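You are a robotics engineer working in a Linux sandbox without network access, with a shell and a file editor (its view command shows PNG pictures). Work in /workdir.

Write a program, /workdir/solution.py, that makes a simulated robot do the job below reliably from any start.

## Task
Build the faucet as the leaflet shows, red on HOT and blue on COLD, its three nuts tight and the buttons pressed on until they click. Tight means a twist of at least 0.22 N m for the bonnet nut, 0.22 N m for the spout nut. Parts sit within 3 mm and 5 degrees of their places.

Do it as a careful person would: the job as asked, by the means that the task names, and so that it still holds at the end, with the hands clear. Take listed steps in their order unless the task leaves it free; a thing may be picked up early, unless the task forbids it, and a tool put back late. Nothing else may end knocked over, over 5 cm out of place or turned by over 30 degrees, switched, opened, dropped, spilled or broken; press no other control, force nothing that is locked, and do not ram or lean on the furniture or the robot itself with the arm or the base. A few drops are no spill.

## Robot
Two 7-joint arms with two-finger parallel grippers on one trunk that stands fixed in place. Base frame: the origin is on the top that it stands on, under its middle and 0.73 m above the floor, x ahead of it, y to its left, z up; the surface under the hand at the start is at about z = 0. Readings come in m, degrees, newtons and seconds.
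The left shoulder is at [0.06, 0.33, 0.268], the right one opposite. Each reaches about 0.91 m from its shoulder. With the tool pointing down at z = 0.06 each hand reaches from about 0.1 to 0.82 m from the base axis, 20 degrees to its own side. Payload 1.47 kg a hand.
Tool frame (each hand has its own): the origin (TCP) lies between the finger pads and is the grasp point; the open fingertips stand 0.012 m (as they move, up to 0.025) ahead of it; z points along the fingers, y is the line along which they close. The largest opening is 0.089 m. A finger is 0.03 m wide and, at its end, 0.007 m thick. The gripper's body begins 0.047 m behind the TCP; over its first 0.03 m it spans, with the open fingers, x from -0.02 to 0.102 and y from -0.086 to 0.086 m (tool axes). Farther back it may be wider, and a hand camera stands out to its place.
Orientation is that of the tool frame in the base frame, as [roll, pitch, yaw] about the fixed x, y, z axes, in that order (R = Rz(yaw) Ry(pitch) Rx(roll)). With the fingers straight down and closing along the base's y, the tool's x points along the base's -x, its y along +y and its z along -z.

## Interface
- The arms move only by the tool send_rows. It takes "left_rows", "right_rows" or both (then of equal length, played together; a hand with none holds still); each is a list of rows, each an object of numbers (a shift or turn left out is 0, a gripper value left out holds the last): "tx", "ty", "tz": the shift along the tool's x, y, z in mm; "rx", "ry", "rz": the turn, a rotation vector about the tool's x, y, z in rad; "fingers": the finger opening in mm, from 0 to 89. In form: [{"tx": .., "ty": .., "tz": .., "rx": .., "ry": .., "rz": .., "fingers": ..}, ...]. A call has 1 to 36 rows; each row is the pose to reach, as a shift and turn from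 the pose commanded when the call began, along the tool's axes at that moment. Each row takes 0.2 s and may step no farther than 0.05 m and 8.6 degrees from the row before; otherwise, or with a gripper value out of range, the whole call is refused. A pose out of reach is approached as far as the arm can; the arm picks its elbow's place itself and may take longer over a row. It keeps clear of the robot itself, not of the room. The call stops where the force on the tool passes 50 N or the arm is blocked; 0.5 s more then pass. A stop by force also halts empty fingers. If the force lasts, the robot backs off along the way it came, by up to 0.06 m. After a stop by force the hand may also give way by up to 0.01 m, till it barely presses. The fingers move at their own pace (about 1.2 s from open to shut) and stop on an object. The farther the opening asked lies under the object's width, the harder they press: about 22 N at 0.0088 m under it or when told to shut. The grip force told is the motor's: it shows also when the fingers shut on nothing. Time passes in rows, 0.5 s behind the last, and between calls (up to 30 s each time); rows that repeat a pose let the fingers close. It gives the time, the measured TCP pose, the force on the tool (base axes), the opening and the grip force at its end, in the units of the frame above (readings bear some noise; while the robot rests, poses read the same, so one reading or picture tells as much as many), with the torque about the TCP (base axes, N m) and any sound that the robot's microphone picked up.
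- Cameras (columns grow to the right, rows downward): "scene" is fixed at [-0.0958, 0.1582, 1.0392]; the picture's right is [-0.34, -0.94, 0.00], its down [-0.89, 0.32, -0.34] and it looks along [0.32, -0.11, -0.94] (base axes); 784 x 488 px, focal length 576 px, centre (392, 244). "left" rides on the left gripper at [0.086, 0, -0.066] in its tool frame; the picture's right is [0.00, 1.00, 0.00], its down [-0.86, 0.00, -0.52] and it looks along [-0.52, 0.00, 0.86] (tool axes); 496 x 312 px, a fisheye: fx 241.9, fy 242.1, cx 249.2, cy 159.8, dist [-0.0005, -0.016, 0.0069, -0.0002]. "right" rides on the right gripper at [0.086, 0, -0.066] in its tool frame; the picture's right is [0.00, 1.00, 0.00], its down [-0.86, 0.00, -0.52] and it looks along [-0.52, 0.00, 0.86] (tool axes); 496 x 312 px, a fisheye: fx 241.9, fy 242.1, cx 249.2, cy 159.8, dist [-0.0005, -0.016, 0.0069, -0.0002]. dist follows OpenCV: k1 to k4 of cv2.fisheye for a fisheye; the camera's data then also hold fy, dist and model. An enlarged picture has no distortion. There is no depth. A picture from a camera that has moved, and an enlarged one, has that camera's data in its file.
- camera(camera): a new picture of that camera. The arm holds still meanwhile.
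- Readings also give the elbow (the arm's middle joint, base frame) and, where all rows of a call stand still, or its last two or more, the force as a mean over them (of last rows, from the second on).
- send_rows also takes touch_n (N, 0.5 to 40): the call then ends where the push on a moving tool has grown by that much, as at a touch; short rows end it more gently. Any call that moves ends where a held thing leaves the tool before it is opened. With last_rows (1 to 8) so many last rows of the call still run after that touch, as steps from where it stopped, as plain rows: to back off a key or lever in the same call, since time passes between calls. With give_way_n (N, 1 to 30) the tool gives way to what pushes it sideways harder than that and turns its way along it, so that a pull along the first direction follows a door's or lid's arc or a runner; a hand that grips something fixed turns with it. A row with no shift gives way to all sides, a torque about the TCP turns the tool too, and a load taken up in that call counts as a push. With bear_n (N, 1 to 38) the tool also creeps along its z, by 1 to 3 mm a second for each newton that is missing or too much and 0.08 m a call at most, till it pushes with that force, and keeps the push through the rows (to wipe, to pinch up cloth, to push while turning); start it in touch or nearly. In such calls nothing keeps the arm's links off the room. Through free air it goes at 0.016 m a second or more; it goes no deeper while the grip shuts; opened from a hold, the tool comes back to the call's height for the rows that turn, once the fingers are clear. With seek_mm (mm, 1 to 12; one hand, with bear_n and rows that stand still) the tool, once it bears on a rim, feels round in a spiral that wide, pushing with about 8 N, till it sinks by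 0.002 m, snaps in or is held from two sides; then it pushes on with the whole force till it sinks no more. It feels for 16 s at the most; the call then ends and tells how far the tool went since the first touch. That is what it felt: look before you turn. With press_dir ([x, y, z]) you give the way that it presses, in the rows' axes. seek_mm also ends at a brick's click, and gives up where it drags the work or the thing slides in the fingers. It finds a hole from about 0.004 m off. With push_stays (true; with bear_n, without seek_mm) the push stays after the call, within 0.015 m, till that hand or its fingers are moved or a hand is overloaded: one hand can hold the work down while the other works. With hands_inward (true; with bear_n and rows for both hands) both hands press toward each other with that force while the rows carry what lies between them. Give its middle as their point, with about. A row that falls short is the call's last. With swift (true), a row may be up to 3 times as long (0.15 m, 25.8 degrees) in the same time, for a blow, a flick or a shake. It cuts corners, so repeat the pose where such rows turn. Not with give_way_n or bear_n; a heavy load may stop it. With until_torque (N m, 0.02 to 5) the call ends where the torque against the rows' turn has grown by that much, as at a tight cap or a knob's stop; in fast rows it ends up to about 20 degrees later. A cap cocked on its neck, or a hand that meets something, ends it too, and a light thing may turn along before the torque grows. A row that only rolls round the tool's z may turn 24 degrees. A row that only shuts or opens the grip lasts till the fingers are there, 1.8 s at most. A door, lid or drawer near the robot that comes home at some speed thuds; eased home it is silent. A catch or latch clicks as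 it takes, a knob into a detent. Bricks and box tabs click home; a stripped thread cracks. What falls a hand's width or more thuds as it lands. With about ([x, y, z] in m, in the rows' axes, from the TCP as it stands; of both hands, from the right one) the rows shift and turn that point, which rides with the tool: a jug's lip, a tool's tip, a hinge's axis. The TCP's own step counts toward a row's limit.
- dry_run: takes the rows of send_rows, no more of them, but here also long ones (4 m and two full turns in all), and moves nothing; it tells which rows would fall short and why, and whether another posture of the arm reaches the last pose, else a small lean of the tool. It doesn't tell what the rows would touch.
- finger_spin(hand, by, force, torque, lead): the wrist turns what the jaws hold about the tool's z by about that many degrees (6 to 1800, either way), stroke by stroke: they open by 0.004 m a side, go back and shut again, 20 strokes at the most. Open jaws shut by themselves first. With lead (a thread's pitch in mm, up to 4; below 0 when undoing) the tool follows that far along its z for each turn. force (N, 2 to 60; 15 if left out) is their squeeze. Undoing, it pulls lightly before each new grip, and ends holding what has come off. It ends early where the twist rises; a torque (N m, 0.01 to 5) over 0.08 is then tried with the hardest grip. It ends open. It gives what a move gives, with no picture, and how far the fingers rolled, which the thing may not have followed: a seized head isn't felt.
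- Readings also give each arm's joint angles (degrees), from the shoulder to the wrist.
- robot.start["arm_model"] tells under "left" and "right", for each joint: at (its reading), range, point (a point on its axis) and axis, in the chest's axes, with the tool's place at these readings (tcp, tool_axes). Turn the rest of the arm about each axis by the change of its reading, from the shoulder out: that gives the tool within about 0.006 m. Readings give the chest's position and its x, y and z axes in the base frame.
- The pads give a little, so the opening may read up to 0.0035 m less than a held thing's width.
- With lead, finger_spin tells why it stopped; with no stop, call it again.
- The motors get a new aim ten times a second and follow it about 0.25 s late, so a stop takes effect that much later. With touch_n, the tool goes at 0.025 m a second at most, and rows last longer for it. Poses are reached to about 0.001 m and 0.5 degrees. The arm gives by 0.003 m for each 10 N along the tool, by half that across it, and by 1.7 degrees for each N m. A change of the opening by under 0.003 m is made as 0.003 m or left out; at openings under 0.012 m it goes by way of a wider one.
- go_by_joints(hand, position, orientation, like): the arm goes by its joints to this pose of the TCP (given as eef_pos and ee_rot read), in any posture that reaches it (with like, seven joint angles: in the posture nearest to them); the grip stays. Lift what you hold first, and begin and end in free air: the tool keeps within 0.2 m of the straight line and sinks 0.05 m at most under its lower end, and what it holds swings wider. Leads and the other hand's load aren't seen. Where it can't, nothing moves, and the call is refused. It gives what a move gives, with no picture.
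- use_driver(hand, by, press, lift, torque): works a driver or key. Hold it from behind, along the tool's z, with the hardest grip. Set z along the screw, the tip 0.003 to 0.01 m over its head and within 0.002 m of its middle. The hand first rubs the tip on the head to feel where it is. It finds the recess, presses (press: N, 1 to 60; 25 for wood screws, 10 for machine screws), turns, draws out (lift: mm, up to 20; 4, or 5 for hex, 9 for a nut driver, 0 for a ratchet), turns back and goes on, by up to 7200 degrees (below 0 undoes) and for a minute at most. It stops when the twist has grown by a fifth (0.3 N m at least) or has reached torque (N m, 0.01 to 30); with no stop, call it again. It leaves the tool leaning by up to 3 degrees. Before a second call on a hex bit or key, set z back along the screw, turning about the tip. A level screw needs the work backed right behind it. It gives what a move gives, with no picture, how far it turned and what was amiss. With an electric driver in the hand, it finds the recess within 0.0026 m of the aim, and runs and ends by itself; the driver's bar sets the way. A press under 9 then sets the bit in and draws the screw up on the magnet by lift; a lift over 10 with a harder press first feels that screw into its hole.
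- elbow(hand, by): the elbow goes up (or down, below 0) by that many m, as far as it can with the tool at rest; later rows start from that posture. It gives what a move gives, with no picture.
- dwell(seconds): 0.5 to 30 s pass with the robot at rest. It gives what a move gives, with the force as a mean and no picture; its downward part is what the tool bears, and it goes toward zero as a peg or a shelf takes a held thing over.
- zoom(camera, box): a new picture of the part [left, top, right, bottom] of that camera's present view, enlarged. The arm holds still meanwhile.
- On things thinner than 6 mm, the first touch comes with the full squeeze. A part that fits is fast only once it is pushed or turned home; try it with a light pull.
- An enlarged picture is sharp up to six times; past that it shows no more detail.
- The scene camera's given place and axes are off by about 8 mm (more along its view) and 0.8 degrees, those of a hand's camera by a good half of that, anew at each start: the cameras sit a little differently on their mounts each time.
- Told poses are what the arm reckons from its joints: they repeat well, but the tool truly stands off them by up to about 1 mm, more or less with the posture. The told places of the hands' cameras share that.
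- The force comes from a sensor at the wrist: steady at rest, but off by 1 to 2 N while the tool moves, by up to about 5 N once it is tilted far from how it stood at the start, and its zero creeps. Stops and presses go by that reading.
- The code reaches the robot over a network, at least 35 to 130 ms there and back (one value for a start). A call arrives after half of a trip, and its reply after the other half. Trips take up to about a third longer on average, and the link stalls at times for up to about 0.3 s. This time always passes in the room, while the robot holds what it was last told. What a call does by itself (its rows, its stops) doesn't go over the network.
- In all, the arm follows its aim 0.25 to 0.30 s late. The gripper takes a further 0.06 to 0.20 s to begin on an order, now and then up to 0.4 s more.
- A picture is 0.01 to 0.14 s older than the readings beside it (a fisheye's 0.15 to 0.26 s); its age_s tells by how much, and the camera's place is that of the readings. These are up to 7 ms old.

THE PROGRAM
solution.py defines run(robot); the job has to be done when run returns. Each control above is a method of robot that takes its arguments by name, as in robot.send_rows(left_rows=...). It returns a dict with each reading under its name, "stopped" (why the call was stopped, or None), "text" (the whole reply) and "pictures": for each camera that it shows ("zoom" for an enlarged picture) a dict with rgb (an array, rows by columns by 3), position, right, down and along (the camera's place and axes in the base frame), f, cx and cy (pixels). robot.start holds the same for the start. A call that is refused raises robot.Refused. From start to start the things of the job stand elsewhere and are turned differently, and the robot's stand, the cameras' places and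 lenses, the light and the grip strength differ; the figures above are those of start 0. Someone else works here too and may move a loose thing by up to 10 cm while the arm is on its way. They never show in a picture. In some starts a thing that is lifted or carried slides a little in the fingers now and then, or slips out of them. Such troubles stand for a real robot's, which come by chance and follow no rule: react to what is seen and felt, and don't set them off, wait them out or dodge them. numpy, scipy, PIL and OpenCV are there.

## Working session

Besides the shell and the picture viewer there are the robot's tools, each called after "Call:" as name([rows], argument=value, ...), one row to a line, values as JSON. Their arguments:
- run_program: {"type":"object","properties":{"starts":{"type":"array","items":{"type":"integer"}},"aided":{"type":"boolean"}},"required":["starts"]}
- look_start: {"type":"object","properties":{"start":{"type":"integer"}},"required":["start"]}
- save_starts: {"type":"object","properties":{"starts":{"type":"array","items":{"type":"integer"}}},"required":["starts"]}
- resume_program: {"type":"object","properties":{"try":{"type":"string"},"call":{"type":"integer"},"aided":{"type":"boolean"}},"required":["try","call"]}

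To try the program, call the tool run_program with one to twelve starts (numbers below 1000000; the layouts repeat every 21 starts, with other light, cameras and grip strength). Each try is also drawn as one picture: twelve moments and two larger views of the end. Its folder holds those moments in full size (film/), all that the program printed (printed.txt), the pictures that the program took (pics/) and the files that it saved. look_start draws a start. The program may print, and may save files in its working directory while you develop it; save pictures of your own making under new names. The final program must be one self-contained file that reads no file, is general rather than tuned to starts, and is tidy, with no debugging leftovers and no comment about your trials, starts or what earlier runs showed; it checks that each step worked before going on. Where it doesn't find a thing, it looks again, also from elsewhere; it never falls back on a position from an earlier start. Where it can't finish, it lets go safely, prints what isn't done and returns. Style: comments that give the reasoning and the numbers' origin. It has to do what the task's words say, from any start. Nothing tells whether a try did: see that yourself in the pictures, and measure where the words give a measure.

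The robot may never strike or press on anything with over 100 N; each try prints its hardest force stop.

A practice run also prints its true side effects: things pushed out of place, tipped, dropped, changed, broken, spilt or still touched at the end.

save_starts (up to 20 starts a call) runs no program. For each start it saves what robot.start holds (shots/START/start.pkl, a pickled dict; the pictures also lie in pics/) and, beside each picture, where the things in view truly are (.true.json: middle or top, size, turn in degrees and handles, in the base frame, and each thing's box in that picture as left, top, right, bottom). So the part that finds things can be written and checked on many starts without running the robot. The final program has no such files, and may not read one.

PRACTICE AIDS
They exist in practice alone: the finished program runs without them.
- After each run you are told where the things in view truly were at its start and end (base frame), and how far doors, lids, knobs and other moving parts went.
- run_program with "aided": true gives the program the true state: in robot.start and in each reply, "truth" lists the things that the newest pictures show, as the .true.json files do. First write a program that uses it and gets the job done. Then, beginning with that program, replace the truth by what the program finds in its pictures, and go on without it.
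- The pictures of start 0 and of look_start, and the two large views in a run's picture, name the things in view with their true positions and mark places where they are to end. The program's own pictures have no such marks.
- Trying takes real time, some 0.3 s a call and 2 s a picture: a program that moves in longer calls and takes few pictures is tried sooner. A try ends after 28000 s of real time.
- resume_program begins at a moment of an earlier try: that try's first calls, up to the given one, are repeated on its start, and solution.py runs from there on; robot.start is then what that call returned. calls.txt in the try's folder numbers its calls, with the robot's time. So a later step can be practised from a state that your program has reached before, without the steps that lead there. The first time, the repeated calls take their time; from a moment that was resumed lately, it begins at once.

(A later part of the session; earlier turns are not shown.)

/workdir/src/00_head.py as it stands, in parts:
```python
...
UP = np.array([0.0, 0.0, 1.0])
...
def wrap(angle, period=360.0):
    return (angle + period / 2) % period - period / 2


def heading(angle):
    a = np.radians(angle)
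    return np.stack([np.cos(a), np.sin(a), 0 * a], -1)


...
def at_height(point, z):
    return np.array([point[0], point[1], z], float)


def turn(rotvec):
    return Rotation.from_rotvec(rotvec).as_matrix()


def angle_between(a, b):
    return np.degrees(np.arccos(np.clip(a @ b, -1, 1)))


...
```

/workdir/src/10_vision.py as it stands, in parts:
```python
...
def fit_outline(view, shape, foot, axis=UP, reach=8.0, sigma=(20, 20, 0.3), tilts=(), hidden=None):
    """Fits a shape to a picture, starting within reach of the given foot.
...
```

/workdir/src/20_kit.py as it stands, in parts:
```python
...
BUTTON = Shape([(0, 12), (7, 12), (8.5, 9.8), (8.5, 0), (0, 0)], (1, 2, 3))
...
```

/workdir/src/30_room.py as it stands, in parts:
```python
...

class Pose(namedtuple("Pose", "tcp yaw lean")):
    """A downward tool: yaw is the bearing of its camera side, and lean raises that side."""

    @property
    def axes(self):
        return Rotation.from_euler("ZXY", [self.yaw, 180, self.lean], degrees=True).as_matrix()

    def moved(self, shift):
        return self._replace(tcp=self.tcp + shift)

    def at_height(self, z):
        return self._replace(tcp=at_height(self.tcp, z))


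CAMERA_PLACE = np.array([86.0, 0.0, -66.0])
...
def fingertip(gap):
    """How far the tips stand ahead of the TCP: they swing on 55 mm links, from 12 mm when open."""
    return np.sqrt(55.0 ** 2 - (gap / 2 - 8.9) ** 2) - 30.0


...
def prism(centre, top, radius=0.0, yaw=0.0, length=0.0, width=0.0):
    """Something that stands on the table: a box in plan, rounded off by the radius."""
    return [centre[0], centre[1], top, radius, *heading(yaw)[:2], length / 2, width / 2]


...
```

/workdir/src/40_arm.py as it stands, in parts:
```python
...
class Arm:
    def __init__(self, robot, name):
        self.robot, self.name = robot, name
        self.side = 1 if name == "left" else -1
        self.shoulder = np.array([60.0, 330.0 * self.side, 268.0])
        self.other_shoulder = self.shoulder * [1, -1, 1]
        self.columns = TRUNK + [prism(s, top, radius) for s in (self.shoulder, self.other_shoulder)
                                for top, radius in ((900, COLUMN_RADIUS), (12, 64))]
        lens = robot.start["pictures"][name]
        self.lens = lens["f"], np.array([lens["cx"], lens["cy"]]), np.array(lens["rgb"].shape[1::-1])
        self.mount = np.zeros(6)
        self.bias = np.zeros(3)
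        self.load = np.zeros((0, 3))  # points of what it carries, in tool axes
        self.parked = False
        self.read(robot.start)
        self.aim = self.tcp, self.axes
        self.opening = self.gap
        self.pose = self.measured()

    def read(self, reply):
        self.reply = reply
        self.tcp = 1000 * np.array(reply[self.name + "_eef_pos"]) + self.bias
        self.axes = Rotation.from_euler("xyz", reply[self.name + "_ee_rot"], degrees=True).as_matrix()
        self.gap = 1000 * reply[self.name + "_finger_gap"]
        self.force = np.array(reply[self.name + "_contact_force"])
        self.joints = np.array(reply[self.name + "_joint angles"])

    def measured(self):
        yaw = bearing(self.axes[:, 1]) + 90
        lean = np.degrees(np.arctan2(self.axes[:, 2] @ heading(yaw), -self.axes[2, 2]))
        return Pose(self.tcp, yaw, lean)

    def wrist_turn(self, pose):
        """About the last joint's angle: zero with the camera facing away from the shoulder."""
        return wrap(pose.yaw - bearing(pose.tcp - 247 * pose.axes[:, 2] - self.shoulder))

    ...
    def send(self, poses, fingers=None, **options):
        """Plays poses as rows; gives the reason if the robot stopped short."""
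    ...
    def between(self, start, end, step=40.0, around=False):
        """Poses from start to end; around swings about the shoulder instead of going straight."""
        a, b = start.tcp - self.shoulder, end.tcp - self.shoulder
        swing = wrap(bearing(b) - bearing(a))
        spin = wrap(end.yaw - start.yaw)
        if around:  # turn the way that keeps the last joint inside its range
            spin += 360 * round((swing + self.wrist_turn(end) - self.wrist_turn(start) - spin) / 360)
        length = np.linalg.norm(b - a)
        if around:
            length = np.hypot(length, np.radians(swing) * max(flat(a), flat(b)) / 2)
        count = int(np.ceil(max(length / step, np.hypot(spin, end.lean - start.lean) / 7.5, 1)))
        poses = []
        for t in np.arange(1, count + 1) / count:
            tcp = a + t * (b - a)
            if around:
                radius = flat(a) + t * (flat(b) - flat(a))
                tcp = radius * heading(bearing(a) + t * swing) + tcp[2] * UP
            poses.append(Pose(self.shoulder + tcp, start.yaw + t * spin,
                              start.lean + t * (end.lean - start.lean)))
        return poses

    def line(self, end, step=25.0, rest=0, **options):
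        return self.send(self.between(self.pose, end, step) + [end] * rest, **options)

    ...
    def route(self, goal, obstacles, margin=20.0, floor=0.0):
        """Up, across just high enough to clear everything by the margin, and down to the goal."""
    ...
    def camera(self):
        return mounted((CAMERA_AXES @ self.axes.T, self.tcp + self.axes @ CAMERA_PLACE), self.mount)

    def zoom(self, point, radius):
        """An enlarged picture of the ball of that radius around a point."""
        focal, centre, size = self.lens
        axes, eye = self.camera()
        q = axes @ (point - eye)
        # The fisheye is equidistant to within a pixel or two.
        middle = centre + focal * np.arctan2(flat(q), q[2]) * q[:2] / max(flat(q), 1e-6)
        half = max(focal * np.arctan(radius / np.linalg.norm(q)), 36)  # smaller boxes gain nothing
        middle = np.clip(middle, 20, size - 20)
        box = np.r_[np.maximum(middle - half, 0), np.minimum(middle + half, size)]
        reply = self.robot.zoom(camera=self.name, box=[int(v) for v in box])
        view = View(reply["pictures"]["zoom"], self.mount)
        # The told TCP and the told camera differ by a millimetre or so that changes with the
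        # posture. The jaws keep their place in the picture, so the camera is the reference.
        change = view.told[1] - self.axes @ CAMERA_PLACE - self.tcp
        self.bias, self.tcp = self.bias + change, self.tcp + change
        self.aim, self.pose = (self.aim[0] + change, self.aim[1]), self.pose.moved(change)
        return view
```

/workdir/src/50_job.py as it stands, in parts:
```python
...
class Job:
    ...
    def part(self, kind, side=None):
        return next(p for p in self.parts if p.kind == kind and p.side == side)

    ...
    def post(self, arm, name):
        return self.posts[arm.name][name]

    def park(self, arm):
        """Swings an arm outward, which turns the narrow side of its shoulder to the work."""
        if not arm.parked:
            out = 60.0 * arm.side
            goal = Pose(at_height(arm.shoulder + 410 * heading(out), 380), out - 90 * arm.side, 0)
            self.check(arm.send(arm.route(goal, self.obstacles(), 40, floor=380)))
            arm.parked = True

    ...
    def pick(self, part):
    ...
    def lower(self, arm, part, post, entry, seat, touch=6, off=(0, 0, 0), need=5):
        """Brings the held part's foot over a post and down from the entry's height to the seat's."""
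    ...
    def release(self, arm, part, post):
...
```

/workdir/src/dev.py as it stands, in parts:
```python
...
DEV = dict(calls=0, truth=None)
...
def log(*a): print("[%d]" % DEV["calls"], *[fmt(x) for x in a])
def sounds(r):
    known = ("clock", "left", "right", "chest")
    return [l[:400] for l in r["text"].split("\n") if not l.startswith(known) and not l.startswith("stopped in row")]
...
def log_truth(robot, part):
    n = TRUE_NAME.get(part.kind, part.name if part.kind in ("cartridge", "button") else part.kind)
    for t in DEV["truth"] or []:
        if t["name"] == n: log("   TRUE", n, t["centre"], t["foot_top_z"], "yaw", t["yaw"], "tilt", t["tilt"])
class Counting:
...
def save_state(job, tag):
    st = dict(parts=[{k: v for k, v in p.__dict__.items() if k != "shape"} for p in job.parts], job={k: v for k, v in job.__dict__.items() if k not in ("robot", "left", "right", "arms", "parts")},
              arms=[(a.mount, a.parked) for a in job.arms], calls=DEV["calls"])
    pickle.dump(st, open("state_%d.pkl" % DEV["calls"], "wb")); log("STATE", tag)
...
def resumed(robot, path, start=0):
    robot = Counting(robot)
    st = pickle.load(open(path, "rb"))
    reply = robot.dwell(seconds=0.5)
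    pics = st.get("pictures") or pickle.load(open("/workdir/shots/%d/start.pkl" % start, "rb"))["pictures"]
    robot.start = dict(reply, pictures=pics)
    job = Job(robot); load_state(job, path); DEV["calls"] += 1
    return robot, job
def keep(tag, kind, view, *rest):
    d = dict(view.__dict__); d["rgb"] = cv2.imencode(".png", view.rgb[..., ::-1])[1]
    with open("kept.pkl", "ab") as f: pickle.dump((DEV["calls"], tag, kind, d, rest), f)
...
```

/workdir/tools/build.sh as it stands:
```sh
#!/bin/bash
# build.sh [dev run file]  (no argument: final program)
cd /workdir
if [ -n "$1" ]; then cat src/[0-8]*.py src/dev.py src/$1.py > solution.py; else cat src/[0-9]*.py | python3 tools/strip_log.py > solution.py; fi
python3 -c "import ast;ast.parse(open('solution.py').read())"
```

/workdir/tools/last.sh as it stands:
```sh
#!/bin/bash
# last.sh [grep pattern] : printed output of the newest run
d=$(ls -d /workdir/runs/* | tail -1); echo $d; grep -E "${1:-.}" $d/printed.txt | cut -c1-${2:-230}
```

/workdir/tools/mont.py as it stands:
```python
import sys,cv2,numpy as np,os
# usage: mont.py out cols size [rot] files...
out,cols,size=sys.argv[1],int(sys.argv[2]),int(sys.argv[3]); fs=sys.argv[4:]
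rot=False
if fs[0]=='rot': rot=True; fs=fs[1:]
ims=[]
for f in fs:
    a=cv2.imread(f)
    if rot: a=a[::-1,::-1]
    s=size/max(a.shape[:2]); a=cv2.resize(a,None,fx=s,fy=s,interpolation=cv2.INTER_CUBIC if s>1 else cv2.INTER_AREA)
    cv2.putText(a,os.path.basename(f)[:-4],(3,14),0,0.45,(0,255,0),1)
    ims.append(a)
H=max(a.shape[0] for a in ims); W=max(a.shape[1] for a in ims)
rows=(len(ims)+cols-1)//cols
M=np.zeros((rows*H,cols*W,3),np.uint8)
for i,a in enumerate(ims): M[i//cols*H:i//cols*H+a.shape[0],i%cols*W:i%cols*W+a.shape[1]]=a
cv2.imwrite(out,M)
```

Call:
resume_program(try="018_start0", call=170, aided=true)

```text
start 0: the program ran to its end; ended at 848 s after 93 calls; force stops 0; side effects: none; picture: runs/021_start0/film.png
truly, at the start (base frame, m): cover plate middle [0.233, -0.082, 0.007], turned -91.0 degrees; valve seal middle [0.166, -0.141, 0.007], turned -103.0 degrees; hot cartridge middle [0.175, 0.144, 0.037], turned -93.0 degrees; valve shroud middle [0.323, -0.246, 0.025], turned -92.0 degrees; cross handle middle [0.406, 0.142, 0.008], turned -70.0 degrees; valve seal middle [0.246, -0.347, 0.007], turned -120.0 degrees; cold cartridge middle [0.18, 0.244, 0.037], turned -93.0 degrees; valve shroud middle [0.332, -0.381, 0.025], turned -93.0 degrees; cross handle middle [0.383, 0.272, 0.008], turned -47.0 degrees; spray diverter middle [0.177, 0.194, 0.022], turned -93.0 degrees; bearing ring middle [0.52, -0.258, 0.004], turned -72.0 degrees; swivel spout middle [0.395, 0.381, 0.056], turned -101.0 degrees; bonnet nut middle [0.251, 0.164, 0.009], turned -97.0 degrees; hot button middle [0.389, -0.373, 0.006], turned -124.0 degrees; bonnet nut middle [0.315, 0.174, 0.009], turned -68.0 degrees; cold button middle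 [0.398, -0.217, 0.006], turned -121.0 degrees
truly, at the end (base frame, m): cover plate middle [0.36, -0.05, 0.07], turned -90.0 degrees; hot cartridge middle [0.36, 0.052, 0.119], turned -89.0 degrees; valve shroud middle [0.36, 0.052, 0.102], turned 58.0 degrees; cross handle middle [0.359, 0.052, 0.135], turned -90.0 degrees; cold cartridge middle [0.36, -0.153, 0.119], turned -134.0 degrees; valve shroud middle [0.36, -0.152, 0.102], turned 12.0 degrees; cross handle middle [0.359, -0.153, 0.135], turned -180.0 degrees; bearing ring middle [0.36, -0.05, 0.081], turned 121.0 degrees; swivel spout middle [0.278, -0.047, 0.127], turned -92.0 degrees; bonnet nut middle [0.36, 0.052, 0.109], turned -173.0 degrees; hot button middle [0.389, -0.373, 0.006], turned -124.0 degrees; bonnet nut middle [0.36, -0.152, 0.109], turned -152.0 degrees; cold button middle [0.398, -0.217, 0.006], turned -121.0 degrees; spout nut middle [0.36, -0.05, 0.128], turned 39.0 degrees; leaflet middle [0.566, 0.003, 0.133], turned -90.0 degrees; peat plug middle [0.24, -0.616, 0.036], turned -90.0 degrees
[229] lowered spout nut foot [ -0.23  -0.04 124.04] force [ 0.5  0.2 -0.2] stop stopped in row 10 (right hand): the force on the tool changed by as much as []
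[230] spin 742.00 ([359.69 -51.48 150.35] 244.90 0.60) 54.40 155.30 [ 0.3  0.3 -0.5] [-0.03, 0.05, 0.02] ['fingers rolled: 1180.0', 'strokes: 7']
[231] spin 789.90 ([359.59 -50.78 148.55] 23.00 -0.40) 54.40 18.30 [ 0.2 -0.2 -0.1] [0.03, 0.03, 0.02] ['fingers rolled: 343.0', 'strokes: 6', 'stopped: the twist at the wrist rose to the torque asked for']
[232] released 45.20 []
[234] after spout nut 0.62 [  0.23  -0.03 117.57]
[234]    TRUE spout nut [0.36, -0.05, 0.128] [0.117, 0.139] yaw 39.00 tilt 0
[234]    TRUE swivel spout [0.278, -0.047, 0.127] [0.085, 0.168] yaw -92.00 tilt 0
[234] STATE spout nut
[235] plan hot handle right ([406.   142.    26.15] 65.00 0) cost 12.04 room 17.07 True
[237] look hot handle ([406.77 141.11   0.12] [0. 0. 1.] 0.75) off [ 0.77 -0.89  0.12] bias [ 0.71 -0.48 -0.2 ]
[239] at grasp [-0.26 -0.29 -0.67] [ 0.1  0.2 -0.2]
[240] gripped hot handle 42.30 21.70 [ 0.  -0.2 -0.1] [ 0.04 -0.29 -0.07]
[241] lifted 42.30 [ 0.1  0.3 -0.9]
[243] in hand hot handle score 0.50 shift [-0.65 -0.14 -0.59] tilt 0.04 bias [ 0.85 -0.7  -0.7 ]
[245] lowered hot handle foot [  0.58   0.53 126.82] force [1.1 0.1 0.8] stop stopped in row 24 (right hand): the force on the tool changed by as much as []
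[246] released 49.60 []
[248] after hot handle 0.56 [ -0.44   0.17 127.05]
[248]    TRUE cross handle [0.359, 0.052, 0.135] [0.127, 0.143] yaw -90.00 tilt 0
[248]    TRUE cross handle [0.383, 0.272, 0.008] [0.0, 0.016] yaw -47.00 tilt 0
[250] plan cold handle left ([383.   272.    26.15] -2.00 0) cost 10.81 room 40.04 True
[252] look cold handle ([382.52 272.08   0.11] [0. 0. 1.] 0.81) off [-0.48  0.08  0.11] bias [-0.04  0.23 -0.55]
[254] at grasp [ 0.04  0.25 -0.71] [ 0.4  0.4 -0.5]
[255] gripped cold handle 44.00 21.30 [ 0.5  0.4 -0.2] [ 0.04  0.25 -0.51]
[256] lifted 44.00 [ 0.2  0.5 -1.1]
[258] in hand cold handle score 0.56 shift [1.07 0.02 0.11] tilt 0.13 bias [-1.23 -0.25 -0.9 ]
[260] lowered cold handle foot [  0.44   0.24 126.86] force [1.  1.7 0.5] stop stopped in row 21 (left hand): the force on the tool changed by as much as  []
[261] released 50.00 []
[263] after cold handle 0.46 [ -0.76  -0.34 126.87]
[263]    TRUE cross handle [0.359, 0.052, 0.135] [0.127, 0.143] yaw -90.00 tilt 0
[263]    TRUE cross handle [0.359, -0.153, 0.135] [0.127, 0.143] yaw -180.00 tilt 0
[263] STATE handles
```

```bash
cd /workdir; tools/last.sh 'plan|in hand|lowered|sought|spin|after|TRUE sw|STATE' 200 | head -32
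```

```text
/workdir/runs/021_start0
[172] plan spout left ([407.76 378.52  68.  ] -11.00 0) cost 7.59 room 52.29 True
[179] in hand spout score 0.63 shift [ 3.28 -0.09 -1.97] tilt 5.80 bias [-0.56  0.38 -0.8 ]
[181] in hand spout score 0.70 shift [ 2.75 -0.21 -1.51] tilt 4.86 bias [-0.34  0.18 -0.6 ]
[183] lowered spout foot [ 0.23  0.42 84.88] force [ 0.   0.5 -2.8] stop stopped in row 36 (left hand): the force on the tool changed by as much as  []
[184] in hand spout score 0.67 shift [ 2.69  0.37 -1.59] tilt 4.98 bias [-0.28 -0.08 -0.75]
[184]    TRUE swivel spout [0.277, -0.05, 0.126] [0.083, 0.169] yaw -90.00 tilt 1
[187] after spout 0.74 [-0.48  0.66 84.06]
[187]    TRUE swivel spout [0.276, -0.05, 0.123] [0.077, 0.17] yaw -90.00 tilt 3
[187] STATE spout
[189] plan hot shroud right ([ 323.   -246.     42.89] 300.00 0) cost 11.85 room 12.87 True
[197] in hand hot shroud score 0.74 shift [-0.52 -0.11  0.05] tilt 0.46 bias [ 0.7 -0.4 -0.7]
[200] lowered hot shroud foot [ 0.48  0.13 77.45] force [ 0.1 -0.2  0.2] stop stopped in row 20 (right hand): the force on the tool changed by as much as []
[203] after hot shroud 0.59 [-0.08  1.02 78.67]
[204] plan cold shroud right ([ 332.   -381.     42.89] 345.00 0) cost 5.67 room 30.43 True
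[212] in hand cold shroud score 0.76 shift [-0.68 -0.03  0.23] tilt 0.46 bias [ 0.52 -0.34 -0.4 ]
[215] lowered cold shroud foot [ 0.92  0.4  78.  ] force [0.3 0.2 0. ] stop stopped in row 20 (right hand): the force on the tool changed by as much as []
[218] after cold shroud 0.57 [ 0.49  0.45 78.57]
[218] STATE shrouds
[219] plan spout nut right ([ 450.   -261.     32.11] 0.00 0) cost 8.22 room 23.19 True
[227] in hand spout nut score 0.44 shift [ 0.13 -0.29  1.19] tilt 1.15 bias [-0.11 -0.78 -0.55]
[229] lowered spout nut foot [ -0.23  -0.04 124.04] force [ 0.5  0.2 -0.2] stop stopped in row 10 (right hand): the force on the tool changed by as much as []
[230] spin 742.00 ([359.69 -51.48 150.35] 244.90 0.60) 54.40 155.30 [ 0.3  0.3 -0.5] [-0.03, 0.05, 0.02] ['fingers rolled: 1180.0', 'strokes: 7']
[231] spin 789.90 ([359.59 -50.78 148.55] 23.00 -0.40) 54.40 18.30 [ 0.2 -0.2 -0.1] [0.03, 0.03, 0.02] ['fingers rolled: 343.0', 'strokes: 6', 'stopped: the twist at the wrist rose to the torque asked
[234] after spout nut 0.62 [  0.23  -0.03 117.57]
[234]    TRUE swivel spout [0.278, -0.047, 0.127] [0.085, 0.168] yaw -92.00 tilt 0
[234] STATE spout nut
[235] plan hot handle right ([406.   142.    26.15] 65.00 0) cost 12.04 room 17.07 True
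[243] in hand hot handle score 0.50 shift [-0.65 -0.14 -0.59] tilt 0.04 bias [ 0.85 -0.7  -0.7 ]
[245] lowered hot handle foot [  0.58   0.53 126.82] force [1.1 0.1 0.8] stop stopped in row 24 (right hand): the force on the tool changed by as much as []
[248] after hot handle 0.56 [ -0.44   0.17 127.05]
[250] plan cold handle left ([383.   272.    26.15] -2.00 0) cost 10.81 room 40.04 True
```

```bash
cd /workdir
cat > src/dev_x.py <<'EOF'


def run(robot):
    robot, job = resumed(robot, "/workdir/runs/021_start0/state_263.pkl")
    for side in ("hot", "cold"):
        p = job.part("button", side); arm = job.pick(p); job.lower(arm, p, side, 151, 138, need=1, touch=4); job.release(arm, p, side)
        place = job.post(arm, side)
        pose = Pose(at_height(place, 170 + fingertip(0)), arm.pose.yaw, 0)
        arm.line(pose, fingers=0, rest=5)
        s = arm.line(pose.moved(-20 * UP), 1, touch_n=3); log("touch", arm.tcp[2] - fingertip(0), arm.gap, arm.force, sounds(arm.reply))
        if side == "hot":
            pose = arm.pose
            for d in np.arange(1, 12, 1.0):
                s = arm.send([pose.moved(-d * UP)] * 3); log(d, arm.tcp[2] - fingertip(0), arm.force, sounds(arm.reply), list(arm.reply.keys() - robot.start.keys()))
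                if arm.force[2] > 36: break
        else:
            s = arm.send([arm.pose] * 10, bear_n=35); log(s, arm.tcp[2] - fingertip(0), arm.force, sounds(arm.reply))
        arm.line(arm.pose.moved(40 * UP), fingers=30, rest=3)
        view = arm.zoom(at_height(place, 148), 25); log(fit_outline(view, BUTTON, at_height(place, 144), reach=4, sigma=(.4, .4, 4)))
        log_truth(robot, p)
    job.park(job.left); job.park(job.right)
    robot.camera(camera="scene")
    save_state(job, "buttons")
EOF
tools/build.sh dev_x
```

```text
(no output)
```

Call:
resume_program(try="021_start0", call=263, aided=true)

```text
start 0: the program crashed; ended at 859 s after 14 calls; force stops 0; side effects: none; picture: runs/022_start0/film.png
truly, at the start (base frame, m): cover plate middle [0.233, -0.082, 0.007], turned -91.0 degrees; valve seal middle [0.166, -0.141, 0.007], turned -103.0 degrees; hot cartridge middle [0.175, 0.144, 0.037], turned -93.0 degrees; valve shroud middle [0.323, -0.246, 0.025], turned -92.0 degrees; cross handle middle [0.406, 0.142, 0.008], turned -70.0 degrees; valve seal middle [0.246, -0.347, 0.007], turned -120.0 degrees; cold cartridge middle [0.18, 0.244, 0.037], turned -93.0 degrees; valve shroud middle [0.332, -0.381, 0.025], turned -93.0 degrees; cross handle middle [0.383, 0.272, 0.008], turned -47.0 degrees; spray diverter middle [0.177, 0.194, 0.022], turned -93.0 degrees; bearing ring middle [0.52, -0.258, 0.004], turned -72.0 degrees; swivel spout middle [0.395, 0.381, 0.056], turned -101.0 degrees; bonnet nut middle [0.251, 0.164, 0.009], turned -97.0 degrees; hot button middle [0.389, -0.373, 0.006], turned -124.0 degrees; bonnet nut middle [0.315, 0.174, 0.009], turned -68.0 degrees; cold button middle [0.398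, -0.217, 0.006], turned -121.0 degrees
truly, at the end (base frame, m): cover plate middle [0.361, -0.05, 0.07], turned -90.0 degrees; hot cartridge middle [0.36, 0.052, 0.119], turned -89.0 degrees; valve shroud middle [0.359, 0.052, 0.102], turned 58.0 degrees; cross handle middle [0.406, 0.142, 0.008], turned -70.0 degrees; cold cartridge middle [0.36, -0.153, 0.119], turned -134.0 degrees; valve shroud middle [0.36, -0.152, 0.102], turned 12.0 degrees; cross handle middle [0.383, 0.272, 0.008], turned -47.0 degrees; bearing ring middle [0.36, -0.05, 0.081], turned 121.0 degrees; swivel spout middle [0.208, -0.038, 0.015], turned 73.0 degrees; bonnet nut middle [0.36, 0.052, 0.109], turned -173.0 degrees; hot button middle [0.389, -0.373, 0.006], turned -124.0 degrees; bonnet nut middle [0.36, -0.152, 0.109], turned -152.0 degrees; cold button middle [0.398, -0.217, 0.006], turned -121.0 degrees; spout nut middle [0.36, -0.05, 0.127], turned 159.0 degrees; red tape gun middle [0.294, 0.8, 0.029], turned 5.0 degrees
[266] plan hot button right ([ 389. -373.   28.] 0.00 0) cost 10.86 room 80.01 False
[267] plan hot button right ([ 389. -373.   28.] 345.00 0) cost 10.86 room 80.23 False
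[268] plan hot button right ([ 389. -373.   28.] 15.00 0) cost 11.31 room 82.19 False
[269] plan hot button right ([ 389. -373.   28.] 330.00 0) cost 11.31 room 86.73 False
[270] plan hot button right ([ 389. -373.   28.] 30.00 0) cost 11.76 room 91.27 False
[271] plan hot button right ([ 389. -373.   28.] 315.00 0) cost 11.76 room 93.31 False
[272] plan hot button right ([ 389. -373.   28.] 45.00 0) cost 12.21 room 77.99 False
[273] plan hot button right ([ 389. -373.   28.] 300.00 0) cost 12.21 room 96.00 False
[274] plan hot button right ([ 389. -373.   28.] 60.00 0) cost 12.66 room 76.00 False
[275] plan hot button right ([ 389. -373.   28.] 285.00 0) cost 12.66 room 96.00 False
[276] plan hot button right ([ 389. -373.   28.] 75.00 0) cost 13.11 room 68.99 False
[277] plan hot button right ([ 389. -373.   28.] 270.00 0) cost 13.11 room 96.00 False
Traceback (most recent call last):
  File "solution.py", line 860, in run
    p = job.part("button", side); arm = job.pick(p); job.lower(arm, p, side, 151, 138, need=1, touch=4); job.release(arm, p, side)
                                        ~~~~~~~~^^^
  File "solution.py", line 714, in pick
    arm, pose = self.plan_grasp(part)
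                ~~~~~~~~~~~~~~~^^^^^^
  File "solution.py", line 701, in plan_grasp
    raise Trouble("no hand can get at it")
<run_path>.Trouble: no hand can get at it
```

```bash
cd /workdir; tools/last.sh . 200 | head -26; python3 tools/mont.py v/a.png 4 400 $(ls runs/022_start0/pics/*zoom.png | tail -8)
```

```text
/workdir/runs/022_start0
[266] plan hot button right ([ 389. -373.   28.] 0.00 0) cost 10.86 room 80.01 False
[267] plan hot button right ([ 389. -373.   28.] 345.00 0) cost 10.86 room 80.23 False
[268] plan hot button right ([ 389. -373.   28.] 15.00 0) cost 11.31 room 82.19 False
[269] plan hot button right ([ 389. -373.   28.] 330.00 0) cost 11.31 room 86.73 False
[270] plan hot button right ([ 389. -373.   28.] 30.00 0) cost 11.76 room 91.27 False
[271] plan hot button right ([ 389. -373.   28.] 315.00 0) cost 11.76 room 93.31 False
[272] plan hot button right ([ 389. -373.   28.] 45.00 0) cost 12.21 room 77.99 False
[273] plan hot button right ([ 389. -373.   28.] 300.00 0) cost 12.21 room 96.00 False
[274] plan hot button right ([ 389. -373.   28.] 60.00 0) cost 12.66 room 76.00 False
[275] plan hot button right ([ 389. -373.   28.] 285.00 0) cost 12.66 room 96.00 False
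[276] plan hot button right ([ 389. -373.   28.] 75.00 0) cost 13.11 room 68.99 False
[277] plan hot button right ([ 389. -373.   28.] 270.00 0) cost 13.11 room 96.00 False
Traceback (most recent call last):
  File "solution.py", line 860, in run
    p = job.part("button", side); arm = job.pick(p); job.lower(arm, p, side, 151, 138, need=1, touch=4); job.release(arm, p, side)
                                        ~~~~~~~~^^^
  File "solution.py", line 714, in pick
    arm, pose = self.plan_grasp(part)
                ~~~~~~~~~~~~~~~^^^^^^
  File "solution.py", line 701, in plan_grasp
    raise Trouble("no hand can get at it")
```

View /workdir/v/a.png

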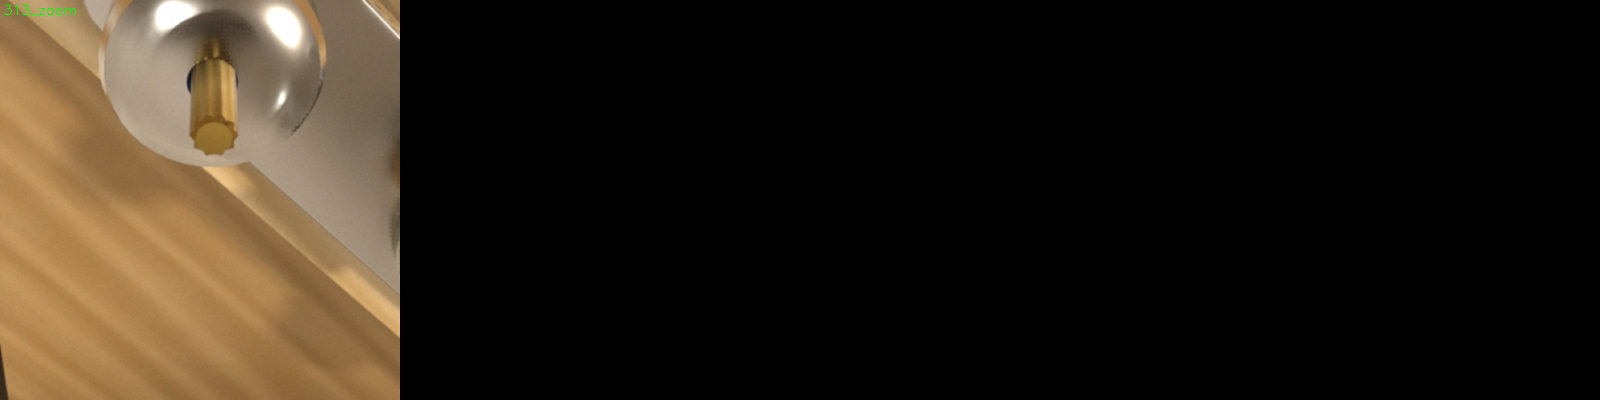

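```bash
cd /workdir; for d in runs/01[5-9]* runs/02*; do echo $d $(stat -c %y $d/solution.py | cut -c12-19) $(stat -c %w $d | cut -c12-19) $(stat -c %y $d/film.png | cut -c12-19) $(tail -1 $d/calls.txt); done; nproc; python3 tools/mont.py v/a.png 2 700 runs/022_start0/film/0[78]*.png; ls runs/022_start0/film
```

```text
runs/015_start0 18:15:03 18:15:03 00:00:00 131 236.1 s dry_run
runs/016_start0 18:18:50 18:18:50 00:00:00 345 304.1 s dry_run
runs/017_start0 18:25:55 18:25:55 00:00:00 152 406.6 s zoom
runs/018_start0 18:30:35 18:30:35 00:00:00 179 562.4 s send_rows
runs/019_start0 18:38:07 18:38:07 00:00:00 193 579.9 s zoom
runs/020_start0 18:43:25 18:43:25 00:00:00 213 606.5 s zoom
runs/021_start0 18:45:43 18:45:43 00:00:00 263 847.6 s zoom
runs/022_start0 18:53:12 18:53:12 00:00:00 277 859.2 s dry_run
2
00_547s.png
01_580s.png
02_580s.png
03_613s.png
04_647s.png
05_647s.png
06_739s.png
07_739s.png
08_789s.png
09_832s.png
10_832s.png
11_859s.png
```

```bash
cd /workdir; python3 - <<'EOF'
s=open('/workdir/src/30_room.py').read()
a=s.index('class Pose('); b=s.index('    def moved')
s=s[:a]+'''class Pose(namedtuple("Pose", "tcp yaw lean roll", defaults=(0.0, 0.0))):
    """A tool pose, counted from straight down: yaw is the bearing of the camera's side, lean
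    raises that side and roll tips the line of the jaws."""

    @classmethod
    def of(cls, tcp, axes):
        _, _, z, w = Rotation.from_matrix(DOWNWARD @ axes).as_quat()
        yaw = wrap(-2 * np.degrees(np.arctan2(z, w)))
        roll, lean, _ = Rotation.from_matrix(DOWNWARD @ yawed(-yaw) @ axes).as_rotvec(degrees=True)
        return cls(tcp, yaw, lean, roll)

    @property
    def axes(self):
        return yawed(self.yaw) @ DOWNWARD @ turn(np.radians([self.roll, self.lean, 0]))

'''+s[b:]
s=s.replace('class Pose(namedtuple("Pose", "tcp yaw lean roll"','DOWNWARD = np.diag([1.0, -1.0, -1.0])\n\n\nclass Pose(namedtuple("Pose", "tcp yaw lean roll"')
open('/workdir/src/30_room.py','w').write(s)
s=open('/workdir/src/00_head.py').read()
s=s.replace('''def turn(rotvec):
    return Rotation.from_rotvec(rotvec).as_matrix()
''','''def turn(rotvec):
    return cv2.Rodrigues(np.array(rotvec, float))[0]


def yawed(angle):
    return turn(np.radians(angle) * UP)
''')
open('/workdir/src/00_head.py','w').write(s)
s=open('/workdir/src/40_arm.py').read()
a=s.index('    def measured(self):'); b=s.index('    def wrist_turn')
s=s[:a]+s[b:]
s=s.replace('self.pose = self.measured()','self.pose = Pose.of(self.tcp, self.axes)')
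s=s.replace('''        count = int(np.ceil(max(length / step, np.hypot(spin, end.lean - start.lean) / 7.5, 1)))''','''        angles = np.array([spin, end.lean - start.lean, end.roll - start.roll])
        count = int(np.ceil(max(length / step, (abs(spin) + np.hypot(*angles[1:])) / 8, 1)))''')
s=s.replace('''            poses.append(Pose(self.shoulder + tcp, start.yaw + t * spin,
                              start.lean + t * (end.lean - start.lean)))''','''            poses.append(Pose(self.shoulder + tcp, *(start[1:] + t * angles)))''')
s=s.replace('''        box = np.r_[np.maximum(middle - half, 0), np.minimum(middle + half, size)]
        reply''','''        return self.picture(np.r_[np.maximum(middle - half, 0), np.minimum(middle + half, size)])

    def picture(self, box):
        reply''')
open('/workdir/src/40_arm.py','w').write(s)
EOF
cat > src/dev_survey.py <<'EOF'


def run(robot):
    robot = Counting(robot)
    arms = Arm(robot, "left"), Arm(robot, "right")
    unknown = [prism((0, 0), 170, 2000), prism((760, 0), 280, 0, 0, 400, 2000)]
    truth = {}
    def note():
        for t in DEV["truth"] or []: truth[t["name"], tuple(t["centre"])] = t
    def park(arm):
        out = 60.0 * arm.side
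        s = arm.send(arm.route(Pose(at_height(arm.shoulder + 410 * heading(out), 380), out - 90 * arm.side), unknown, 40, floor=380))
        if s: log(s)
    for arm, other in (arms, arms[::-1]):
        park(other)
        for x, y in ((200, 130), (335, 230), (470, 330), (470, 110)):
            pose = Pose(np.zeros(3), 0, 17)
            pose = pose.moved([x, y * arm.side, 390] - pose.axes @ CAMERA_PLACE)
            s = arm.send(arm.route(pose, unknown) + [pose], fingers=89)
            if s or np.linalg.norm(arm.tcp - pose.tcp) > 2: log(arm.name, x, y, s, arm.tcp - pose.tcp)
            for box in ((75, 0, 265, 190), (233, 0, 423, 190)):
                keep("survey", arm.name, arm.picture(box)); note()
    pickle.dump(list(truth.values()), open("truth.pkl", "wb"))
EOF
tools/build.sh dev_survey
```

```text
(no output)
```

Call:
run_program(starts=[0,1,2,4], aided=true)

```text
start 0: the program ran to its end; ended at 38 s after 26 calls; force stops 0; side effects: none; picture: runs/023_start0/film.png
truly, at the start (base frame, m): cover plate middle [0.233, -0.082, 0.007], turned -91.0 degrees; valve seal middle [0.166, -0.141, 0.007], turned -103.0 degrees; hot cartridge middle [0.175, 0.144, 0.037], turned -93.0 degrees; valve shroud middle [0.323, -0.246, 0.025], turned -92.0 degrees; cross handle middle [0.406, 0.142, 0.008], turned -70.0 degrees; valve seal middle [0.246, -0.347, 0.007], turned -120.0 degrees; cold cartridge middle [0.18, 0.244, 0.037], turned -93.0 degrees; valve shroud middle [0.332, -0.381, 0.025], turned -93.0 degrees; cross handle middle [0.383, 0.272, 0.008], turned -47.0 degrees; spray diverter middle [0.177, 0.194, 0.022], turned -93.0 degrees; bearing ring middle [0.52, -0.258, 0.004], turned -72.0 degrees; swivel spout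 middle [0.395, 0.381, 0.056], turned -101.0 degrees; bonnet nut middle [0.251, 0.164, 0.009], turned -97.0 degrees; hot button middle [0.389, -0.373, 0.006], turned -124.0 degrees; bonnet nut middle [0.315, 0.174, 0.009], turned -68.0 degrees; cold button middle [0.398, -0.217, 0.006], turned -121.0 degrees
truly, at the end (base frame, m): cover plate middle [0.233, -0.082, 0.007], turned -91.0 degrees; valve seal middle [0.166, -0.141, 0.007], turned -103.0 degrees; hot cartridge middle [0.175, 0.144, 0.037], turned -93.0 degrees; valve shroud middle [0.323, -0.246, 0.025], turned -92.0 degrees; cross handle middle [0.406, 0.142, 0.008], turned -70.0 degrees; valve seal middle [0.246, -0.347, 0.007], turned -120.0 degrees; cold cartridge middle [0.18, 0.244, 0.037], turned -93.0 degrees; valve shroud middle [0.332, -0.381, 0.025], turned -93.0 degrees; cross handle middle [0.383, 0.272, 0.008], turned -47.0 degrees; spray diverter middle [0.177, 0.194, 0.022], turned -93.0 degrees; bearing ring middle [0.52, -0.258, 0.004], turned -72.0 degrees; swivel spout middle [0.395, 0.381, 0.056], turned -101.0 degrees; bonnet nut middle [0.251, 0.164, 0.009], turned -97.0 degrees; hot button middle [0.389, -0.373, 0.006], turned -124.0 degrees; bonnet nut middle [0.315, 0.174, 0.009], turned -68.0 degrees; cold button middle [0.398, -0.217, 0.006], turned -121.0 degrees

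start 1: the program ran to its end; ended at 37 s after 26 calls; force stops 0; side effects: none; picture: runs/023_start1/film.png
truly, at the start (base frame, m): cover plate middle [0.223, 0.018, 0.007], turned -76.0 degrees; valve seal middle [0.089, -0.14, 0.007], turned -87.0 degrees; hot cartridge middle [0.155, 0.222, 0.037], turned -104.0 degrees; valve shroud middle [0.259, -0.172, 0.025], turned -69.0 degrees; cross handle middle [0.389, 0.096, 0.008], turned -95.0 degrees; valve seal middle [0.148, -0.224, 0.007], turned -108.0 degrees; cold cartridge middle [0.179, 0.32, 0.037], turned -104.0 degrees; valve shroud middle [0.194, -0.311, 0.025], turned -105.0 degrees; cross handle middle [0.459, 0.294, 0.008], turned -32.0 degrees; spray diverter middle [0.167, 0.271, 0.022], turned -104.0 degrees; bearing ring middle [0.425, -0.289, 0.004], turned -70.0 degrees; swivel spout middle [0.378, 0.409, 0.056], turned -90.0 degrees; bonnet nut middle [0.262, 0.211, 0.009], turned -114.0 degrees; hot button middle [0.335, -0.24, 0.006], turned -83.0 degrees; bonnet nut middle [0.261, 0.275, 0.009], turned -85.0 degrees; cold button middle [0.4, -0.108, 0.006], turned -81.0 degrees
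truly, at the end (base frame, m): cover plate middle [0.223, 0.018, 0.007], turned -76.0 degrees; valve seal middle [0.089, -0.14, 0.007], turned -87.0 degrees; hot cartridge middle [0.155, 0.222, 0.037], turned -104.0 degrees; valve shroud middle [0.259, -0.172, 0.025], turned -69.0 degrees; cross handle middle [0.389, 0.096, 0.008], turned -95.0 degrees; valve seal middle [0.148, -0.224, 0.007], turned -108.0 degrees; cold cartridge middle [0.179, 0.32, 0.037], turned -104.0 degrees; valve shroud middle [0.194, -0.311, 0.025], turned -105.0 degrees; cross handle middle [0.459, 0.294, 0.008], turned -32.0 degrees; spray diverter middle [0.167, 0.271, 0.022], turned -104.0 degrees; bearing ring middle [0.425, -0.289, 0.004], turned -70.0 degrees; swivel spout middle [0.378, 0.409, 0.056], turned -90.0 degrees; bonnet nut middle [0.262, 0.211, 0.009], turned -114.0 degrees; hot button middle [0.335, -0.24, 0.006], turned -83.0 degrees; bonnet nut middle [0.261, 0.275, 0.009], turned -85.0 degrees; cold button middle [0.4, -0.108, 0.006], turned -81.0 degrees

start 2: the program ran to its end; ended at 38 s after 26 calls; force stops 0; side effects: none; picture: runs/023_start2/film.png
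truly, at the start (base frame, m): cover plate middle [0.249, -0.087, 0.007], turned -119.0 degrees; valve seal middle [0.235, -0.245, 0.007], turned -82.0 degrees; hot cartridge middle [0.201, 0.153, 0.037], turned -105.0 degrees; valve shroud middle [0.295, -0.269, 0.025], turned -86.0 degrees; cross handle middle [0.403, 0.135, 0.008], turned -43.0 degrees; valve seal middle [0.167, -0.273, 0.007], turned -79.0 degrees; cold cartridge middle [0.226, 0.25, 0.037], turned -105.0 degrees; valve shroud middle [0.315, -0.372, 0.025], turned -114.0 degrees; cross handle middle [0.5, 0.163, 0.008], turned -69.0 degrees; spray diverter middle [0.213, 0.201, 0.022], turned -105.0 degrees; bearing ring middle [0.457, -0.365, 0.004], turned -78.0 degrees; swivel spout middle [0.28, 0.342, 0.056], turned -100.0 degrees; bonnet nut middle [0.306, 0.138, 0.009], turned -86.0 degrees; hot button middle [0.355, -0.31, 0.006], turned -124.0 degrees; bonnet nut middle [0.306, 0.24, 0.009], turned -74.0 degrees; cold button middle [0.413, -0.253, 0.006], turned -57.0 degrees
truly, at the end (base frame, m): cover plate middle [0.249, -0.087, 0.007], turned -119.0 degrees; valve seal middle [0.235, -0.245, 0.007], turned -82.0 degrees; hot cartridge middle [0.201, 0.153, 0.037], turned -105.0 degrees; valve shroud middle [0.295, -0.269, 0.025], turned -86.0 degrees; cross handle middle [0.403, 0.135, 0.008], turned -43.0 degrees; valve seal middle [0.167, -0.273, 0.007], turned -79.0 degrees; cold cartridge middle [0.226, 0.25, 0.037], turned -105.0 degrees; valve shroud middle [0.315, -0.372, 0.025], turned -114.0 degrees; cross handle middle [0.5, 0.163, 0.008], turned -69.0 degrees; spray diverter middle [0.213, 0.201, 0.022], turned -105.0 degrees; bearing ring middle [0.457, -0.365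, 0.004], turned -78.0 degrees; swivel spout middle [0.28, 0.342, 0.056], turned -100.0 degrees; bonnet nut middle [0.306, 0.138, 0.009], turned -86.0 degrees; hot button middle [0.355, -0.31, 0.006], turned -124.0 degrees; bonnet nut middle [0.306, 0.24, 0.009], turned -74.0 degrees; cold button middle [0.413, -0.253, 0.006], turned -57.0 degrees

start 4: the program ran to its end; ended at 37 s after 26 calls; force stops 0; side effects: none; picture: runs/023_start4/film.png
truly, at the start (base frame, m): cover plate middle [0.157, -0.025, 0.007], turned -73.0 degrees; valve seal middle [0.194, -0.207, 0.007], turned -128.0 degrees; hot cartridge middle [0.162, 0.202, 0.037], turned -95.0 degrees; valve shroud middle [0.251, -0.209, 0.025], turned -89.0 degrees; cross handle middle [0.406, 0.173, 0.008], turned -70.0 degrees; valve seal middle [0.145, -0.225, 0.007], turned -85.0 degrees; cold cartridge middle [0.17, 0.302, 0.037], turned -95.0 degrees; valve shroud middle [0.277, -0.311, 0.025], turned -101.0 degrees; cross handle middle [0.406, 0.284, 0.008], turned -20.0 degrees; spray diverter middle [0.166, 0.252, 0.022], turned -95.0 degrees; bearing ring middle [0.413, -0.201, 0.004], turned -119.0 degrees; swivel spout middle [0.27, 0.39, 0.056], turned -90.0 degrees; bonnet nut middle [0.238, 0.2, 0.009], turned -105.0 degrees; hot button middle [0.424, -0.266, 0.006], turned -106.0 degrees; bonnet nut middle [0.257, 0.298, 0.009], turned -93.0 degrees; cold button middle [0.4, -0.104, 0.006], turned -118.0 degrees
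truly, at the end (base frame, m): cover plate middle [0.157, -0.025, 0.007], turned -73.0 degrees; valve seal middle [0.194, -0.207, 0.007], turned -128.0 degrees; hot cartridge middle [0.162, 0.202, 0.037], turned -95.0 degrees; valve shroud middle [0.251, -0.209, 0.025], turned -89.0 degrees; cross handle middle [0.406, 0.173, 0.008], turned -70.0 degrees; valve seal middle [0.145, -0.225, 0.007], turned -85.0 degrees; cold cartridge middle [0.17, 0.302, 0.037], turned -95.0 degrees; valve shroud middle [0.277, -0.311, 0.025], turned -101.0 degrees; cross handle middle [0.406, 0.284, 0.008], turned -20.0 degrees; spray diverter middle [0.166, 0.252, 0.022], turned -95.0 degrees; bearing ring middle [0.413, -0.201, 0.004], turned -119.0 degrees; swivel spout middle [0.27, 0.39, 0.056], turned -90.0 degrees; bonnet nut middle [0.238, 0.2, 0.009], turned -105.0 degrees; hot button middle [0.424, -0.266, 0.006], turned -106.0 degrees; bonnet nut middle [0.257, 0.298, 0.009], turned -93.0 degrees; cold button middle [0.4, -0.104, 0.006], turned -118.0 degrees
```

```bash
cd /workdir; for d in $(ls -d runs/* | tail -4); do echo $d $(stat -c %w $d | cut -c12-19) $(tail -1 $d/calls.txt); done; python3 tools/mont.py v/a.png 4 390 $(ls $(ls -d runs/*_start4 | tail -1)/pics/*zoom.png)
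```

```text
runs/023_start0 19:07:00 26 37.5 s zoom
runs/023_start1 19:06:56 26 37.4 s zoom
runs/023_start2 19:06:58 26 37.6 s zoom
runs/023_start4 19:07:01 26 36.7 s zoom
```

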